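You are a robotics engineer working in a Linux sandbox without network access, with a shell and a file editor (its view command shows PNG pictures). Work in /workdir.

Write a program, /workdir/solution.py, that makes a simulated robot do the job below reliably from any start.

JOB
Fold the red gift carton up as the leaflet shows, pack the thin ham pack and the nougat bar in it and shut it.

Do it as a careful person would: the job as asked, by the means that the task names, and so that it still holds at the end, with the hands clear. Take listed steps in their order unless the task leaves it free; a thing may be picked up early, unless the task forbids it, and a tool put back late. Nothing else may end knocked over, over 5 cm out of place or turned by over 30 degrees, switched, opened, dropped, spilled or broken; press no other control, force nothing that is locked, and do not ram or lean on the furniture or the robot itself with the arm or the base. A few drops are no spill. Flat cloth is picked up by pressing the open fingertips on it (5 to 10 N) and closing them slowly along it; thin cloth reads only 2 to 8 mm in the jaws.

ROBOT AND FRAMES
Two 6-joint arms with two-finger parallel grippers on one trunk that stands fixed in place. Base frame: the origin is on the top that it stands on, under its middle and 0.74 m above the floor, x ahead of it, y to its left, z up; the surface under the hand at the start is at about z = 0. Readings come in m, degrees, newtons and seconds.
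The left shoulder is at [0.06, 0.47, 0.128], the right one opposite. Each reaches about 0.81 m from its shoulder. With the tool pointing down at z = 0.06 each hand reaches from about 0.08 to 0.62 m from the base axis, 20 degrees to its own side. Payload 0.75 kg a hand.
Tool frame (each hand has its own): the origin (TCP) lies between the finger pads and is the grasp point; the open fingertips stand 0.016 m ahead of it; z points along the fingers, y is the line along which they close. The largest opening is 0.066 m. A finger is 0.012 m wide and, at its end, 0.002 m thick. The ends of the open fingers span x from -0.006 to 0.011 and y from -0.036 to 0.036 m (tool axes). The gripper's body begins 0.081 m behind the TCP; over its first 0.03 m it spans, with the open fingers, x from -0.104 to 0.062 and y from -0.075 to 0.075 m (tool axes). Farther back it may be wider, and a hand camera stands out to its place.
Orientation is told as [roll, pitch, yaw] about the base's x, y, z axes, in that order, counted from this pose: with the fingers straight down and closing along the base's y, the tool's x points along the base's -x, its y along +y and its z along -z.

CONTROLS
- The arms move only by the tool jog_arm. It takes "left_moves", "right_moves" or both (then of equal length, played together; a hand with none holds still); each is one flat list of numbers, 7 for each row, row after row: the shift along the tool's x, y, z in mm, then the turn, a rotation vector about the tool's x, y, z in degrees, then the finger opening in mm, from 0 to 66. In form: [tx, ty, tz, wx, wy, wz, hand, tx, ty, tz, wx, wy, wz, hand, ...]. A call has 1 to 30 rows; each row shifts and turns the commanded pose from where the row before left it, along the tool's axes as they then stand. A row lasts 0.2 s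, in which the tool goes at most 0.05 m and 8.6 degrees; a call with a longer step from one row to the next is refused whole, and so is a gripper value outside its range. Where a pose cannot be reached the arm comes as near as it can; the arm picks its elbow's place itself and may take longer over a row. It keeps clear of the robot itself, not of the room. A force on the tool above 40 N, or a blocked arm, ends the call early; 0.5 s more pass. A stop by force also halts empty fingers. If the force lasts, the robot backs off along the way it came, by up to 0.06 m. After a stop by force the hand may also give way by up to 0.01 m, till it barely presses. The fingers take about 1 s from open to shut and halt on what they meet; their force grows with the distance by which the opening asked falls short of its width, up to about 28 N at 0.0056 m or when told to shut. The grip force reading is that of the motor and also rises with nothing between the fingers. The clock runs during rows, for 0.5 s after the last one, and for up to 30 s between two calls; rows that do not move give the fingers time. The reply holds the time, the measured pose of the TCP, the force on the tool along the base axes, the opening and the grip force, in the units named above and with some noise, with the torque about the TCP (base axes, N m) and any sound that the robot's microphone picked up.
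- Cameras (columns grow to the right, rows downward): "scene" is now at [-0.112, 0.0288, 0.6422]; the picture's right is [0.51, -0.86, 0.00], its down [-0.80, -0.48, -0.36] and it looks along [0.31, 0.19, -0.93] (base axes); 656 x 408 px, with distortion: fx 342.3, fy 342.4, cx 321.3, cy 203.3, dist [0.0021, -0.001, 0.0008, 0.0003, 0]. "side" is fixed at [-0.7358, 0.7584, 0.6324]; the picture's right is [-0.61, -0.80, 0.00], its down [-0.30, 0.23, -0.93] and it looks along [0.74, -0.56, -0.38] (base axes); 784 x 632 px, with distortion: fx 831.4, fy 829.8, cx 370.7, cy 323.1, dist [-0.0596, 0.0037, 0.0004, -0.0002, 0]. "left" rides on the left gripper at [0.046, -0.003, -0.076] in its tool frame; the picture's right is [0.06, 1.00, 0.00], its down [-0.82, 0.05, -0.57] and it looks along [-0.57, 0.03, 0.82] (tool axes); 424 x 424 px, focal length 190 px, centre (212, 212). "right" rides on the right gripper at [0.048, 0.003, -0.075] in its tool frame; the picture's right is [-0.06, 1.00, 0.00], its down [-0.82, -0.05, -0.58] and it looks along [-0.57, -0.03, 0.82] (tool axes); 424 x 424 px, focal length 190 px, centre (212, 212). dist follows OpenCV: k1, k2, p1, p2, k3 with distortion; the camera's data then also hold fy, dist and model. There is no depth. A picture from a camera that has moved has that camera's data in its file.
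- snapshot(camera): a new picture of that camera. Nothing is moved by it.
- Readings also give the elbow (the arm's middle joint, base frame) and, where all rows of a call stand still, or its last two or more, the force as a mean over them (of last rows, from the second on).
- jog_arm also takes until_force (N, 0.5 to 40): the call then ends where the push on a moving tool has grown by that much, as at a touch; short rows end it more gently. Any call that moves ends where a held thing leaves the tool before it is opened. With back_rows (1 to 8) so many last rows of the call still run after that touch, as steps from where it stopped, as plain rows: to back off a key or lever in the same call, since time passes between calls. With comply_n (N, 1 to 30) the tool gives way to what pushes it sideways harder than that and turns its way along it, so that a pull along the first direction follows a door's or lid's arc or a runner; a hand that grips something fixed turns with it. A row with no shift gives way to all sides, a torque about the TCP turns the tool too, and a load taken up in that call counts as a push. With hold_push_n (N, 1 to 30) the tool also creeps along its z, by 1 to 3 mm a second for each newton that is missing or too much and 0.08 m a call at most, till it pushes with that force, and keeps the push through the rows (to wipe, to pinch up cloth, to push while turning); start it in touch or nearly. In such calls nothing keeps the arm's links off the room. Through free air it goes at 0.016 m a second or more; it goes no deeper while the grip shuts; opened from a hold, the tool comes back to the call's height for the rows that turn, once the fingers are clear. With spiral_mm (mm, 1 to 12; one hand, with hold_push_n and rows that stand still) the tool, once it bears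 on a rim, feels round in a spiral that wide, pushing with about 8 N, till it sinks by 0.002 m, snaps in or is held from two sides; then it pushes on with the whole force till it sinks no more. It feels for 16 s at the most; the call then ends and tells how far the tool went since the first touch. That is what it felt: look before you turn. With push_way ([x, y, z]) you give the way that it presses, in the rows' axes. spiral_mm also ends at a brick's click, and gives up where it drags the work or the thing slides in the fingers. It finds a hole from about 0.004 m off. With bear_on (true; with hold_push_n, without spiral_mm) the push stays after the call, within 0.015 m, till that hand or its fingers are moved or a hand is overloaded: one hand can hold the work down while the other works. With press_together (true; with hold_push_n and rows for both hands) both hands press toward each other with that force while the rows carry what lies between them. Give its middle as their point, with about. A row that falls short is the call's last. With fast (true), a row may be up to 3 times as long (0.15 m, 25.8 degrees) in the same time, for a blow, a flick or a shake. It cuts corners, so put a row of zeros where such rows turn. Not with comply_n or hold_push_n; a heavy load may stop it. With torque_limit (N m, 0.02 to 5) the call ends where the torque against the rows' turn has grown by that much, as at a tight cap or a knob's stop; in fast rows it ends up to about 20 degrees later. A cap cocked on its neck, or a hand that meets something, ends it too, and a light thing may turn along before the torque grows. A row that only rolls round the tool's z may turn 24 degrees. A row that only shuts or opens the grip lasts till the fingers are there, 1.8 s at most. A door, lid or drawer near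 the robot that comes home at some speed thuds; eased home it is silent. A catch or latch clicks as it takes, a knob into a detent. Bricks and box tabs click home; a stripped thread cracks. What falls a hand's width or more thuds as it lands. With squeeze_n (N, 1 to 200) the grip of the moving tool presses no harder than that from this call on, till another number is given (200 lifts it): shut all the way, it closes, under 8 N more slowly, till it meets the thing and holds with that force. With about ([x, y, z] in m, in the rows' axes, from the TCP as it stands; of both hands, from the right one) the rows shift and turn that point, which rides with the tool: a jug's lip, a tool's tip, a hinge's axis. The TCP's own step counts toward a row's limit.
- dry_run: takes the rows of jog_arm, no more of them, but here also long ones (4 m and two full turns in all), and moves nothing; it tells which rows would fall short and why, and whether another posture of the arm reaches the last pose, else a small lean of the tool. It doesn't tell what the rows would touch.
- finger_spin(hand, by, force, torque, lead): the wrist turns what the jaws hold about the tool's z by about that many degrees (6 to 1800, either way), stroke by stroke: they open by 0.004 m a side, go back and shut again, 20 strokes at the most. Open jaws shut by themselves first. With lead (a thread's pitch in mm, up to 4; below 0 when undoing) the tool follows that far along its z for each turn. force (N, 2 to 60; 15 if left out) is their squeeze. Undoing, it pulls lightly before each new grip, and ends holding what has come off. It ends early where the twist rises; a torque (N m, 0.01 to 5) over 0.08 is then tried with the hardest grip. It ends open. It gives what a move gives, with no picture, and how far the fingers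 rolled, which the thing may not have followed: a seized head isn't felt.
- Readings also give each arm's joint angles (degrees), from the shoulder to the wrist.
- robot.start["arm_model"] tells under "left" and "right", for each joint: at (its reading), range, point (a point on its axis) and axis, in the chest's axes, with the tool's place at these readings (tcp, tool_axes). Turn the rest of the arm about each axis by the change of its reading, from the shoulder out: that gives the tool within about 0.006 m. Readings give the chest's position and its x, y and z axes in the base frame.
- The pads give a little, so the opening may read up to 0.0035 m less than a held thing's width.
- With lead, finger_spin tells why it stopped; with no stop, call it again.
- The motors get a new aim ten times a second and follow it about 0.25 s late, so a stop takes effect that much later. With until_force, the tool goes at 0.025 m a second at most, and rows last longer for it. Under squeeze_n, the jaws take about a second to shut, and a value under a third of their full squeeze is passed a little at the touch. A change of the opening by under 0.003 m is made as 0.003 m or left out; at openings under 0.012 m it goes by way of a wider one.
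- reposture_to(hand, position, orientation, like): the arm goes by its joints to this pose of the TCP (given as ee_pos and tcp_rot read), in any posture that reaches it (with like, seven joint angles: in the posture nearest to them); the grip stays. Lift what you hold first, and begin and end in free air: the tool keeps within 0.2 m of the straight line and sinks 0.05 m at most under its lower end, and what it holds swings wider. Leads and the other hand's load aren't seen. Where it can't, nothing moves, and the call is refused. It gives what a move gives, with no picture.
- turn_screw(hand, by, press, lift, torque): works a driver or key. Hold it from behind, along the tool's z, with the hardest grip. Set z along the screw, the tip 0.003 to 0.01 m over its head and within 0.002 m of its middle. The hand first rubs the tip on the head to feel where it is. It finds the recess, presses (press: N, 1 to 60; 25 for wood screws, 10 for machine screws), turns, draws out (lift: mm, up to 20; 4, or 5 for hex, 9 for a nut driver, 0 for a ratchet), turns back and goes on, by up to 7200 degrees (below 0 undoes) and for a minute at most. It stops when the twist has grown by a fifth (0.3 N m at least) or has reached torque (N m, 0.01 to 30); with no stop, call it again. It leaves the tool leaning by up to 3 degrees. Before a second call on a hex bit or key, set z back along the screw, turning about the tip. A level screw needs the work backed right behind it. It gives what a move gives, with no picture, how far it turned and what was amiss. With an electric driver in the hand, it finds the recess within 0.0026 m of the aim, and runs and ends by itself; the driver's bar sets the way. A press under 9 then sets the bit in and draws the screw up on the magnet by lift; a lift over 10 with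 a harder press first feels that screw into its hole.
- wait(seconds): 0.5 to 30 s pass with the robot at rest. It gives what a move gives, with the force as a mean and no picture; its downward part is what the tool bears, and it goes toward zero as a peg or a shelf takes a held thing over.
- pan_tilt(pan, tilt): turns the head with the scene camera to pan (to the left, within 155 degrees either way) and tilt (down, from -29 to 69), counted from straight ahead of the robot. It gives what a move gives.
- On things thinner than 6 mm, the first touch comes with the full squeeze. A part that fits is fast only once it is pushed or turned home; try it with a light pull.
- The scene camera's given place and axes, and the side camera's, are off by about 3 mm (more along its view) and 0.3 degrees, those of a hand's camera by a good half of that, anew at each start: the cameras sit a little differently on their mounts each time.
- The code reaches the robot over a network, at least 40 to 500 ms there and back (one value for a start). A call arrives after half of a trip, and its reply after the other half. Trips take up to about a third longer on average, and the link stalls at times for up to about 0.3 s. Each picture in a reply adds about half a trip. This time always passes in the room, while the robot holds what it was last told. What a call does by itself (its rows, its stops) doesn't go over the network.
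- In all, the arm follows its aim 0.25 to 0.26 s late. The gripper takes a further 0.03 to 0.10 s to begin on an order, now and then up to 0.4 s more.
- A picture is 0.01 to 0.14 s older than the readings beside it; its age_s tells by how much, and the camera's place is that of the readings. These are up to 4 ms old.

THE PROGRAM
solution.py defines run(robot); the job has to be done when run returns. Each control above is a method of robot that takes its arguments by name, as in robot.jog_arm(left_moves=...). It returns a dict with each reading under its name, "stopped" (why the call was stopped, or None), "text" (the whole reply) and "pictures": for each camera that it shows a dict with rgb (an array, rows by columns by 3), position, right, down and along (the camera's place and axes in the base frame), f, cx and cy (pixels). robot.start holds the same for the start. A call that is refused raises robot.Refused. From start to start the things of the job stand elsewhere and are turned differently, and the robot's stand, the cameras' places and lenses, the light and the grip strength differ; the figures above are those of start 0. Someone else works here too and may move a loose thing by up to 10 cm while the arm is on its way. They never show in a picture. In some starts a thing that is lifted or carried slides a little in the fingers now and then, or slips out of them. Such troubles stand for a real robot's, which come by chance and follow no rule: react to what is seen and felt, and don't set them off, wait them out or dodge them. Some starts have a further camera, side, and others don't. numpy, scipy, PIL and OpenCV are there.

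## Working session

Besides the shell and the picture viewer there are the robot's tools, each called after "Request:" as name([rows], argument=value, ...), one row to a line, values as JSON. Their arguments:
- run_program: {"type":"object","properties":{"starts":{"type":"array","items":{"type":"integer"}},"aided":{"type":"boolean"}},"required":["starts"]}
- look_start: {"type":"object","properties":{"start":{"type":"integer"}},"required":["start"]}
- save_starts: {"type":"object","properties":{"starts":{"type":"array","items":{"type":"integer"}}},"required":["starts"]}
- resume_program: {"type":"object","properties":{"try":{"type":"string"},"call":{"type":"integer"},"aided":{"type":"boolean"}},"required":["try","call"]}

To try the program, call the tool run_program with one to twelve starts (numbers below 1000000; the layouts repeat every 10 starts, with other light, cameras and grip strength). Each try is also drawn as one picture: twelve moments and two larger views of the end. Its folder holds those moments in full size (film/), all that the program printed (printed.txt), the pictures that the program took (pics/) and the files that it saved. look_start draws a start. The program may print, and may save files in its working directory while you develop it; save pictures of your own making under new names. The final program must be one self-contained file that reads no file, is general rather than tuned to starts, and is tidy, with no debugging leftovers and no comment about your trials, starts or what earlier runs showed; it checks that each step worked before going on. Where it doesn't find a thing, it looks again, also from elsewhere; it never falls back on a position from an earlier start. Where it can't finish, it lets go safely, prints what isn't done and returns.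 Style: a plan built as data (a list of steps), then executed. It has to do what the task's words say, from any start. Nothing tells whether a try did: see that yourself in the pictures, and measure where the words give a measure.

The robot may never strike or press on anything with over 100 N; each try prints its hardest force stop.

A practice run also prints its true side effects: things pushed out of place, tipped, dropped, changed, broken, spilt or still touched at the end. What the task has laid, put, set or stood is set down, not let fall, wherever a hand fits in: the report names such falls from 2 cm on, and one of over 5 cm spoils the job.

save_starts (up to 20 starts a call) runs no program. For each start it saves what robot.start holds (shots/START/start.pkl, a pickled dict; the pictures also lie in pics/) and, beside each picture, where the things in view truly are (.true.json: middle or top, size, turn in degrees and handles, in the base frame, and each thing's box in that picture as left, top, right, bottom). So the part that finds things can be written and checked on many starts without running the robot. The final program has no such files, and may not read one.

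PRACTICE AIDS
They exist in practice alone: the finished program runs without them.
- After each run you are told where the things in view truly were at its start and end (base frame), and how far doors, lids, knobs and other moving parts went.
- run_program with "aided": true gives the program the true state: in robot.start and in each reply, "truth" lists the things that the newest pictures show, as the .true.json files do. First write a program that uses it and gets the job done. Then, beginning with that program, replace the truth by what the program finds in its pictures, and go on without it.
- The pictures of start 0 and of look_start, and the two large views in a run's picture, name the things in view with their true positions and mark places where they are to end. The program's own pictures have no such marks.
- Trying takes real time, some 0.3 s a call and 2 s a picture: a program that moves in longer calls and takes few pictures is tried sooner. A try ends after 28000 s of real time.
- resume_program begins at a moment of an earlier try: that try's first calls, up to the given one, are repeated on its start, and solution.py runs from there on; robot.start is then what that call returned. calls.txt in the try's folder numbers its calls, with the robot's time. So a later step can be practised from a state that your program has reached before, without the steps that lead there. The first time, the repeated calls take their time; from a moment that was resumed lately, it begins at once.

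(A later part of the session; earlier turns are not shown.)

```bash
cd /workdir && ls && wc -l src/*.py && cat dev.sh mk.sh && cat src/e_fold.py
```

```text
aid.py
cal1.py
cal2.py
crop.py
dev.sh
dv.py
ed.py
geo.py
keep
last.sh
lg.sh
lib.py
lifts.py
ln.sh
log.txt
mk.sh
mont.py
old
pics
plot.py
res.py
runs
shots
show.py
sm.sh
solution.py
src
start0
v
w1.py
w2.py
w3.py
  374 src/a_motion.py
  325 src/b_vision.py
  185 src/c_cell.py
  233 src/d_table.py
  424 src/e_fold.py
   70 src/f_plan.py
 1611 total
#!/bin/bash
# ./dev.sh ["stop=5,watch=(7,)"] [RUN:STEP ...] : build solution.py with the dev aids (and resume states)
cd /workdir; cat src/*.py dv.py > solution.py; echo "CFG.update($1)" >> solution.py
[ -f extra.py ] && cat extra.py >> solution.py
shift
[ -n "$1" ] && python - "$@" <<'PY'
import sys,glob,pickle,base64
S=[]
for a in sys.argv[1:]:
    run,step=a.split(':'); d=glob.glob(f'runs/{run}')or glob.glob(f'runs/{run}*'); assert len(d)==1,d
    name,calls,blob=pickle.load(open(d[0]+'/states.pkl','rb'))[int(step)]
    S.append((pickle.loads(blob)['reading']['time_s'],name,calls,base64.b64encode(blob))); print('resume',d[0][5:],'call',calls,name,S[-1][0])
open('solution.py','a').write(f"CFG.update(states={S!r})\n")
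PY
python -c "compile(open('solution.py').read(),'s','exec')"
#!/bin/bash
cat "$@" > solution.py


# ---------------------------------------------------------------- holding the carton down
#
# From here on points are in the carton's frame, with +x on each hand's own side.

FRONT, BACK, OUT, IN = (0, -1, 0), (0, 1, 0), (1, 0, 0), (-1, 0, 0)


@dataclass(frozen=True, eq=False)
class Hold:
    """Fingertips bearing on the carton: the tool's axes, and the way from free air to the spot."""
    axes: object
    path: tuple
    inward: float = 0.0
    force: float = 24.0
    gap: float = 0.0
    on_floor: bool = True


ON_BACK_WALL = Hold(aim(0, 42, 10), ((20, 50, 80), (-5, 70, 45), (-5, 70, 13), (-5, 70, 3)), on_floor=False)
ON_FLOOR = Hold(aim(0, 35, 65), ((30, 10, 90), (15, 10, 55), (15, 10, 13), (15, 10, 3)))
ON_MIDDLE = Hold(aim(90, 23, -72), ((120, -50, 100), (10, -12, 75), (10, 11, 13), (10, 12, 3)), force=21)
BEFORE_LID = replace(ON_MIDDLE, path=((120, -50, 100), (25, -12, 75), (25, 19, 13), (25, 20, 3)))
ON_FLAT_END = Hold(aim(0, 35, 0), ((150, -10, 100), (136, 5, 70), (136, 5, 13), (136, 5, 3)))
ON_FLOOR_END = Hold(aim(0, 47, 0), ((110, -30, 100), (74, 0, 80), (74, 0, 13), (74, 0, 3)))
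ON_END_WALL = Hold(aim(0, 62, 0), ((130, -40, 100), (75, -5, 70), (75, -5, 59)), 7)
# With the end wall's outer edge between the jaws, no finger can stray into the way of a wing.
ON_END_EDGE = Hold(aim(-90, 62, 0), ((135, -30, 95), (102, -15, 59), (82, -15, 56), (81.5, -15, 51)), 2, gap=12)
REST = To((200, -45, 115), aim(0, 50, 0), OPEN, free=True)


def release(cell, hand):
    spot, cell.holds[hand] = cell.holds[hand], None
    if spot:
        tip, _ = cell.pose(hand)
        cell.move(hand, To(push=SLACK), To(tip + (0, 0, 12), speed=60), *(To(point) for point in spot.path[-3::-1]))


def rest(cell, hand):
    release(cell, hand)
    cell.settle(hand, REST)


def hold(cell, hand, spot, attempt=0, look=True):
    """Hold the carton down with one hand, and see where that has left it."""
    if cell.holds[OTHER[hand]]:
        rest(cell, OTHER[hand])
    if cell.holds[hand] is not spot:
        release(cell, hand)
        cell.settle(hand, To(spot.path[0], spot.axes, 2 * spot.gap, free=True))
        if look:
            cell.look()
        shift = cell.frame[hand].T @ (on_table(WORK_PLACE) - cell.origin)
        astray = look and spot is ON_MIDDLE and np.linalg.norm(shift) > 35
        if astray:
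            cell.park(OTHER[hand])
        cell.holds[hand], point, force = spot, np.array(spot.path[-1], float), spot.force - 3 * (attempt % 2)
        cell.move(hand, *(To(point) for point in spot.path[1:-1]), To(point, gap=spot.gap, speed=40))
        if astray:
            cell.move(hand, To(push=(0, 0, -DRAG_FORCE)))
            drag(cell, hand, point, point + shift)
        cell.move(hand, To(point + astray * shift, push=(-spot.inward, 0, -force)), To(seconds=0.4),
                  To(push=(-spot.inward, 0, 4 - force)))
    if look:
        cell.look()
        if np.linalg.norm(cell.pose(hand)[0] - spot.path[-1]) > 14:
            raise Failed("the holding hand is off its spot")


def check_fold(cell, hinge, low, high, angles, cameras=(SCENE,)):
    """See that a hinge stands between two angles; `angles` are those it may have come to."""
    shape = cell.look({hinge: angles}, cameras)
    if not low <= shape[hinge] <= high:
        cell.folds.update({key: shape[key] for key in cell.folds}, back=shape["back"] + shape["floor"])
        raise Failed(f"the {hinge} stands at {shape[hinge]:.0f} degrees")


# ---------------------------------------------------------------- the long walls
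#
# Card springs back by about two fifths of its fold, so each fold is taken well past its
# angle and held there for some seconds.

def crease_back_hinge(cell, attempt, hand):
    """With the back wall held down, lift all that lies before it by the blank's front edge.

    No finger gets under flat card, so the finger pushes on the edge and lifts it by friction.
    The crease then keeps that edge off the table.
    """
    def lifted(angle, inward, upward, **pace):
        push = (0, inward * cos(angle) + upward * sin(angle), upward * cos(angle) - inward * sin(angle))
        return To((30, 43.5 - 140 * cos(angle), 1.5 + 140 * sin(angle)), jaw=FRONT, push=push, **pace)

    extra = 2 * attempt
    if not cell.folds:
        slide_blank(cell, attempt)
        cell.use_carton_frame()
    cell.move(hand, To((60, -120, 130), aim(0, 10, -90), 40, free=True))
    hold(cell, OTHER[hand], ON_BACK_WALL, attempt)
    cell.move(hand, To((30, -106, 40), jaw=FRONT), To((30, -106, 10), jaw=FRONT), To((30, -106, 0), jaw=FRONT, speed=40),
              To(push=(0, 0, -5), seconds=0.4), To((30, -96.5, 0), jaw=FRONT, push=(0, 17 + extra, -5), seconds=1))
    cell.move(hand, To(seconds=0.6), lifted(2, 14 + extra, 0.5, seconds=0.6),
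              *(lifted(angle, force + extra, up, speed=25)
                for angle, force, up in ((8, 13, 1.5), (16, 13, 2), (24, 12, 2), (31, 12, 2))))
    cell.pause(4)
    cell.move(hand, lifted(18, 3, 0, speed=60), To((30, -112, 40), jaw=FRONT, push=SLACK))
    cell.folds["back"] = 11
    check_fold(cell, "floor", 7, 25, range(0, 26, 3))


def raise_front_wall(cell, attempt, hand):
    """Put a finger under the lifted front wall, press the floor down, and fold the wall over."""
    def behind(angle, **way):
        return To((45, -43.5 - 42 * cos(angle), 1.5 + 42 * sin(angle)), jaw=FRONT, **way)

    if attempt:
        cell.move(hand, To((60, -130, 130), aim(0, 32, -90), 56, free=True))
        hold(cell, OTHER[hand], ON_BACK_WALL, attempt, look=False)
    cell.move(hand, To((45, -112, 30), aim(0, 32, -90), 56, jaw=FRONT), To((45, -112, 9), jaw=FRONT),
              To((45, -84, 8), jaw=FRONT, speed=50))
    hold(cell, OTHER[hand], ON_FLOOR, attempt, look=False)
    cell.folds["front"] = max(17, cell.folds.get("front", 0))
    cell.look()
    cell.move(hand, *(behind(angle - 3, gap=gap, push=(0, 5 * sin(angle), 5 * cos(angle)), speed=35)
                      for angle, gap in ((30, 50), (45, 40), (60, 32), (75, 28), (90, 28), (105, 28), (120, 28),
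                                         (134, 28), (148, 28))))
    cell.pause(9)
    cell.move(hand, *(behind(angle, push=SLACK, speed=70) for angle in (120, 100, 75)), To((45, -60, 90), jaw=FRONT),
              To((110, -20, 120)))
    rest(cell, hand)
    cell.folds["front"] = 85
    check_fold(cell, "front", 50, 100, range(5, 86, 10))


def raise_back_wall(cell, attempt, hand):
    """Take the lid's side edge between the jaws and swing it over, with the back wall."""
    def caged(angle, x=55, gap=34, speed=80):
        return To((x, 43.5 + 152 * cos(angle - 1), 1.5 + 152 * sin(angle - 1)),
                  aim(min(angle - 90, (angle - 90) / 4), 60, 0), gap, jaw=(0, sin(angle), -cos(angle)), speed=speed)

    holder = OTHER[hand]
    hold(cell, holder, ON_MIDDLE, attempt)
    start = cell.shape["back"] + 0.6 * cell.shape["lid"]
    cell.move(hand, replace(caged(max(start + 6, 24), 150), free=True), caged(start - 1, 110, 40), caged(start - 1, 55, 40, 60))
    if start < 40:
        cell.move(hand, *(caged(angle) for angle in range(25, 86, 10)))
        cell.pause(3)
        cell.move(hand, *(caged(angle, speed=100) for angle in (70, 55, 42)))
        start = 42
    hold(cell, holder, ON_FLAT_END, attempt, look=False)
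    cell.move(hand, *(caged(angle) for angle in np.linspace(start + 12, 154, 11)))
    cell.pause(9)
    cell.move(hand, *(caged(angle, speed=100) for angle in (135, 120, 105, 92, 82)), caged(82, 140))
    rest(cell, hand)
    cell.folds.update(back=84, lid=8)
    check_fold(cell, "back", 75, 95, range(4, 100, 8))


# ---------------------------------------------------------------- the ends

def fold_ear(cell, attempt, hand, wall):
    """Sweep an ear in and pinch it against its wall, from where it springs back to square."""
    way = 1 if wall == "front" else -1

    def at(x, depth, z, lean=54, jaw=(0, way, 0), **pace):
        return To((x, way * (depth - 43.5 - z * cos(84)), z), aim(0, lean, 0), jaw=jaw, **pace)

    hold(cell, OTHER[hand], ON_MIDDLE, attempt)
    cell.move(hand, at(150, -22, 50, gap=48, free=True), at(112, -20, 15), at(112, -6, 15, speed=60),
              at(111, 8, 15, speed=40), at(104, 21, 15, speed=40), at(92, 29, 16, speed=50))
    cell.move(hand, at(78, 29, 19, 57, gap=40, speed=50), at(66, 24, 24, 60, gap=28, seconds=0.6),
              at(62, 17, 24, 60, gap=19, seconds=0.6), at(61, 6.5, 24, 60, None, gap=14, seconds=0.6))
    cell.pause(2.7)
    cell.move(hand, at(64, 25, 24, 60, gap=28, seconds=0.8), at(85, 25, 24, 60, gap=34, speed=60),
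              at(125, 22, 24, 60, gap=44), at(175, 22, 50, 55))
    rest(cell, hand)
    cell.folds[f"{hand} {wall} ear"] = 89
    check_fold(cell, f"{hand} {wall} ear", 55, 125, range(-1, 90, 15))


def lift_end_flap(cell, attempt, hand):
    """Lift an end flap by friction on its edge, so that it keeps a gap for a finger.

    The wall top lies between two hinges, and the one that gives first takes all further
    bending. That has to be the outer wall's, so the push on the edge eases early.
    """
    def lifted(wall, flap, inward, upward, speed=30):
        push = turn(y=-flap) @ (-inward - extra * (inward > 0), 0, upward)
        edge = 85.6 + 56.4 * cos(wall) + 55 * cos(flap), -18, 1.5 + 56.4 * sin(wall) + 55 * sin(flap)
        return To(edge, jaw=OUT, push=push, speed=speed)

    extra = 1.3 * attempt
    hold(cell, OTHER[hand], ON_MIDDLE, attempt)
    cell.move(hand, To((225, -18, 80), tilt(-90, 10, 0), 40, jaw=OUT, free=True), To((207, -18, 10), jaw=OUT),
              To((207, -18, 0), jaw=OUT, speed=40), To(push=(0, 0, -5), seconds=0.4),
              To((197, -18, 0), jaw=OUT, push=(-12 - extra, 0, -5), seconds=1))
    cell.move(hand, To(seconds=0.6), lifted(0, 3, 10, 0.5), lifted(0, 12, 8.5, 1), lifted(3, 27, 6, 1.5),
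              lifted(4, 43, 5, 1.5), lifted(4, 58, 4, 1.5))
    cell.pause(2.5)
    cell.move(hand, lifted(4, 32, 0, 0, 40), To((212, -18, 27), jaw=OUT), To((260, -18, 60), jaw=OUT))
    cell.folds[f"{hand} wall top"] = 18
    check_fold(cell, f"{hand} wall top", 10, 50, range(0, 41, 6))


def close_end(cell, attempt, hand, spot):
    """Raise an outer wall, roll the inner wall over the ears, and press it till its tab clicks."""
    def outer(radius, angle, lean=None, gap=None, speed=60, **way):
        return To((85.6 + radius * cos(angle), 0, 1.5 + radius * sin(angle)), lean and tilt(-90, *lean), gap,
                  jaw=OUT, speed=speed, **way)

    def inner(radius, angle, jaw, lean=None, gap=None, **way):
        return To((79 - radius * sin(angle), 0, 54.6 + radius * cos(angle)), lean and tilt(-90, *lean), gap,
                  jaw=jaw, **way)

    def flatten_wall_top():
        """One finger stands the wall up, so that the other's side can press on its top."""
        def below(radius, angle, **way):
            return To((85.6 + radius * cos(angle), 23, 1.5 + radius * sin(angle)), jaw=OUT, speed=40, **way)

        def on_top(lean, inward, force, seconds=1):
            return To((72, -23, 58), aim(-45, lean, 0), None, (-inward, 0, -force), IN, seconds=seconds)

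        cell.move(hand, To((190, 23, 70), aim(-45, 70, 0), OPEN, jaw=OUT, free=True), To((160, 23, 24), jaw=OUT),
                  below(48, 26), below(44, 45), below(38, 68), below(33, 85, push=(-3, 0, 0)))
        cell.move(hand, on_top(70, 4, 2), on_top(70, 3, 10), on_top(65, 2, 12), on_top(65, 2, 24), To(seconds=5))
        cell.move(hand, on_top(70, 3, 4), below(36, 85, push=SLACK), outer(40, 86, (50, 8), 56, speed=40),
                  outer(40, 86, (30, 16), 50, speed=40))

    hold(cell, OTHER[hand], spot, attempt)
    clicks, panels = cell.clicks, [f"{hand} {panel}" for panel in ("outer wall", "wall top", "inner wall")]
    if cell.folds.get(panels[2]):       # rolled before, and sprung half open
        flatten_wall_top()
    else:
        cell.move(hand, To((235, 0, 60), tilt(-90, 34, 0), 50, jaw=OUT, free=True), To((215, 0, 25), jaw=OUT),
                  To((212, 0, 7), jaw=OUT), To((186, 0, 6), jaw=OUT, speed=40))
        cell.move(hand, outer(94, 12, speed=40), outer(88, 28), outer(88, 45, (34, 10), 40),
                  outer(88, 62, (32, 12), 34), outer(88, 80, (30, 12), 30), inner(34, 20, OUT, speed=60))
        cell.move(hand, inner(34, 50, OUT, speed=40), inner(34, 85, OUT, (25, 14), 26, speed=30),
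                  inner(34, 85, OUT, gap=0, seconds=0.8))
        cell.move(hand, inner(35, 70, None, (3, 16), speed=60), inner(35, 70, IN, gap=62, seconds=1.8),
                  inner(35, 76, IN, (24, 16), speed=60))
    cell.folds.update(zip(panels, (50, 55, 36)))
    cell.move(hand, inner(35, 90, IN, (24, 16), 49, seconds=0.8))
    if cell.held_back(hand) > 10:
        raise Failed("the end wall isn't between the jaws")
    cell.move(hand, inner(37, 112, IN, (16, 18), 46, speed=30), inner(41, 135, IN, (8, 18), 40, speed=30),
              inner(44, 155, IN, (5, 20), 29, push=(-2, 0, -3), speed=30))
    cell.make_up(hand)
    cell.move(hand, To((82.3, 0, 16), tilt(-90, 3, 20), 0, SLACK, seconds=1.6))
    cell.move(hand, To(seconds=0.4), squeeze_n=12)
    cell.move(hand, To((82.3, 0, 7), push=(0, 0, -19), seconds=1.6), To(seconds=0.6))
    cell.move(hand, To(push=SLACK), To(gap=28, seconds=0.8), squeeze_n=FIRM)
    cell.move(hand, To((82.3, -20, 80), speed=60), To((130, -50, 100)))
    rest(cell, hand)
    cell.folds.update(dict.fromkeys(panels, 90))
    check_fold(cell, panels[0], 78, 100, range(0, 91, 10))
    if cell.clicks == clicks:
        cell.move(hand, To((130, -40, 100), aim(0, 62, 0), 0, free=True), To((74, -5, 70)), To((74, -5, 59), speed=40),
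                  To(push=(0, 0, -20), seconds=1))
        cell.move(hand, To(push=SLACK), To((76, -5, 75), speed=60), To((130, -40, 100)))
        rest(cell, hand)
    if cell.clicks == clicks and attempt < 2:
        raise Failed(f"the {hand} end hasn't clicked home")
    cell.folds.update(front=88, back=88)
    cell.locked.update(panels, ("front", "back", f"{hand} front ear", f"{hand} back ear"))


# ---------------------------------------------------------------- the lid

def on_lid(lid, along, above=0.0):
    """(y, z) of a point on the lid, or `above` its outside, for the lid's angle from upright."""
    return np.array([44 - along * sin(lid) + above * cos(lid), 54.5 + along * cos(lid) + above * sin(lid)])


def on_tuck(lid, tuck, along, above=0.0):
    return on_lid(lid, 83.8) + on_lid(lid + tuck, along, above) - on_lid(0, 0)


def lid_lean(cell):
    return cell.shape["back"] + cell.shape["lid"] - 90


def bend_lid(cell, attempt, hand, bent, rests):
    """Take the tuck flap by its side and hold the lid and the flap at the angles `bent`,
    from where they spring back to `rests`."""
    def at(lid, tuck, along=14, **way):
        return To((25 + 0.6 * (along - 14), *on_tuck(lid, tuck, along)), rolled(lid + tuck, 35), **way)

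    def sweep(start, end):
        count = int(np.abs(np.subtract(end, start)).max() / 10) + 2
        return [at(*angles, speed=80) for angles in np.linspace(start, end, count)[1:]]

    hold(cell, OTHER[hand], ON_MIDDLE, attempt)
    start, sprung = (lid_lean(cell), cell.shape["tuck"]), np.add(rests, 0.15 * np.subtract(bent, rests))
    cell.move(hand, To((150, 10, 160)), at(*start, 70, gap=40, free=True), at(*start, speed=80), To(gap=0, seconds=1.2))
    if cell.shape["back"] < 85:     # draw the back wall up first, till its ear catches in the end wall
        cell.move(hand, *sweep(start, (22, start[1])))
        start = 22, start[1]
    cell.move(hand, *sweep(start, bent))
    cell.make_up(hand)
    cell.pause(4.2)
    cell.move(hand, To(push=SLACK), *sweep(bent, sprung), To(gap=40, seconds=1), at(*sprung, 70), To((150, 20, 190)))
    rest(cell, hand)
    cell.folds.update(lid=rests[0], tuck=rests[1])
    check_fold(cell, "lid", rests[0] - 20, rests[0] + 12, range(-58, 18, 10))
    check_fold(cell, "tuck", rests[1] - 20, rests[1] + 25, range(0, 81, 10))


def fold_wing(cell, attempt, hand):
    """Sweep a wing in and pinch it against the lid, from where it springs back to square.

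    The sweep draws the lid upright, where the holding hand's body stops it.
    """
    def at(x, depth, push=SLACK, jaw=FRONT, lid=None, **pace):
        point = on_lid(lean if lid is None else lid, 43, -depth)
        return To((x, *point), rolled(lean, 68), jaw=jaw, push=turn(x=lean) @ push, **pace)

    hold(cell, OTHER[hand], BEFORE_LID, attempt)
    lean = lid_lean(cell)
    cell.move(hand, at(170, -10, gap=48, free=True), at(150, -25), at(109, -23))
    cell.move(hand, at(109, -8, speed=60), at(108, 12, (0, -4, 0), lid=2, speed=40),
              at(100, 26, (-2, -3, 0), lid=3, speed=40), at(84, 33, (-3, -1, 0), lid=2, speed=50))
    cell.move(hand, at(68, 31, (-3, 1, 0), lid=lean / 2, speed=50), at(56, 24, (-2, 2, 0), speed=50),
              at(52, 15, speed=50), at(51, 4.5, jaw=None, gap=13, seconds=0.8))
    cell.pause(4.7)
    cell.move(hand, at(56, 22, gap=44, seconds=0.8), at(135, 22))
    rest(cell, hand)
    cell.folds[f"{hand} wing"] = 95
    check_fold(cell, f"{hand} wing", 75, 130, range(5, 96, 15))


PLAY = 11       # how far from the middle the goods may lie and leave room for the wings


def offset_of(cell, hand, goods, top, across):
    """Where along the carton the hand's camera shows a thing whose top is at that height; None if it doesn't."""
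    yaws = [cell.shape["yaw"] + half + angle for half in (0, 180) for angle in range(-15, 16, 3)]
    score, place = goods.find(cell.picture(hand), cell.origin + (0, 0, top), (60, across), yaws, 1.5, SHADED_CARD)
    return cell.to_frame(hand, on_table(place), np.eye(3))[0][0] if score > 0.55 else None


def pack(cell, attempt, goods, level):
    """Lay a thing in the middle of the carton, on what lies at the height `level`.

    Only upright fingers have room to open between the walls.
    """
    approach = To((130, -100, 85), aim(0), free=True), To((20, -50, 85), rolled(4, 0)), To((0, -3, 85))

    def leave():
        cell.move(hand, To((20, -50, 95)), To((150, -90, 110)))
        cell.park(hand)

    def lay_down():
        check_grip(cell, hand, goods)
        tip, _ = cell.pose(hand)
        slid = offset_of(cell, hand, goods, tip[2] + goods.size[2] - GRIP_HEIGHT, 10) or 0
        cell.move(hand, To((-slid, 1, 60)), To((-slid, 2.5, level + GRIP_HEIGHT + 3), speed=40), carrying=True)
        let_go_of(cell, hand)
        cell.move(hand, To((-slid, 0, 70), speed=80), To((0, -3, 95), speed=80))

    for hand in SIDE:
        release(cell, hand)
        cell.park(hand)
    cell.look()
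    hand, offset = hand_for(cell.places[goods]), None
    if attempt:
        cell.move(hand, To(gap=45), *approach)
        offset = offset_of(cell, hand, goods, level + goods.size[2], 24)
        if offset is None:
            leave()
    if offset is None:
        hand = pick_upright(cell, goods, attempt)
        cell.look()
        cell.move(hand, To((160, -130, 45), aim(0), free=True), *approach, carrying=True)
        lay_down()
    elif abs(offset) > PLAY:
        raised = (52 - level) / 2 * (abs(offset) > 20)      # one end lies on a wall
        cell.move(hand, To((offset / 2, 1, 70), gap=54), To((offset / 2, 1, level + raised + GRIP_HEIGHT), speed=40))
        cell.move(hand, To(gap=0, seconds=2), squeeze_n=GENTLE)
        cell.move(hand, To((0, -3, 85), speed=50), carrying=True)
        lay_down()
    offset = offset_of(cell, hand, goods, level + goods.size[2], 24)
    leave()
    if offset is None or abs(offset) > PLAY:
        raise Failed(f"the {goods.name} isn't seen in the middle of the carton")


def shut_lid(cell, attempt, hand):
    """Push the lid over, bend the tuck flap in between the jaws, guide it behind the front wall, and press."""
    def closing(lid, force, radial=0.0):
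        return 0, radial * sin(lid) - force * cos(lid), -force * sin(lid) - radial * cos(lid)

    def behind(lid, roll, out, gap, force=2.5, **pace):
        point = on_lid(lid, 61, 2 + 6 * sin(out) * abs(sin(lid - roll))) if lid > 0 else on_lid(lid, 83.8) + (4, -23)
        return To((20, *point), rolled(roll, out), gap, closing(lid, force), BACK, **pace)

    def caged(lid, tuck, force, radial, seconds=0.8):
        rear, fore = on_lid(lid, 60, 1.5), on_tuck(lid, tuck, 26, 1.5)
        roll = azimuth(rear - fore)
        middle = (rear + fore) / 2 + 1.5 * np.array([-sin(roll), cos(roll)])
        return To((20, *middle), rolled(roll, 15), np.linalg.norm(rear - fore), closing(lid, force, radial), seconds=seconds)

    holder = OTHER[hand]
    rest(cell, holder)
    hold(cell, holder, ON_END_EDGE, attempt)
    cell.move(hand, To((150, 40, 200), rolled(-25, 40), 0, free=True), To((70, 120, 170)), To((20, 112, 102), speed=80))
    cell.move(hand, *(behind(lid, min(-27, -0.85 * lid), 31.6 - 0.3 * lid, 0, speed=60) for lid in range(-38, 53, 10)))
    if cell.held_back(hand) > 11:
        raise Failed("something stops the lid")
    cell.move(hand, behind(52, -46, 15, 50, seconds=1.6))
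    cell.move(hand, caged(49, 60, 2, 0, 1.4))
    cell.move(hand, caged(45, 80, 0.5, 3), caged(44, 100, 0, 4.5), caged(45, 118, 0, 5))
    cell.move(hand, caged(55, 118, 1, 5), caged(67, 116, 2, 4.5))
    cell.move(hand, behind(70, 20, 15, 48, 3, seconds=1), behind(72, -12, 15, 48, 3, seconds=1))
    rest(cell, holder)
    cell.move(hand, behind(80, -12, 15, 48, 4, speed=40), behind(90, -12, 15, 48, 5, speed=40),
              To(push=(0, 0, -8), seconds=0.6))
    cell.pause(6)
    cell.move(hand, To(push=SLACK), To(cell.pose(hand)[0] + (0, 0, 25), speed=80), To((150, -30, 130)))
    rest(cell, hand)
    cell.pause(4)
    cell.folds.update(lid=91, tuck=89)
    check_fold(cell, "lid", 82, 100, range(1, 92, 10), (SCENE, LEFT, RIGHT))
    check_fold(cell, "tuck", 75, 105, range(9, 90, 20), (SCENE, LEFT, RIGHT))
```

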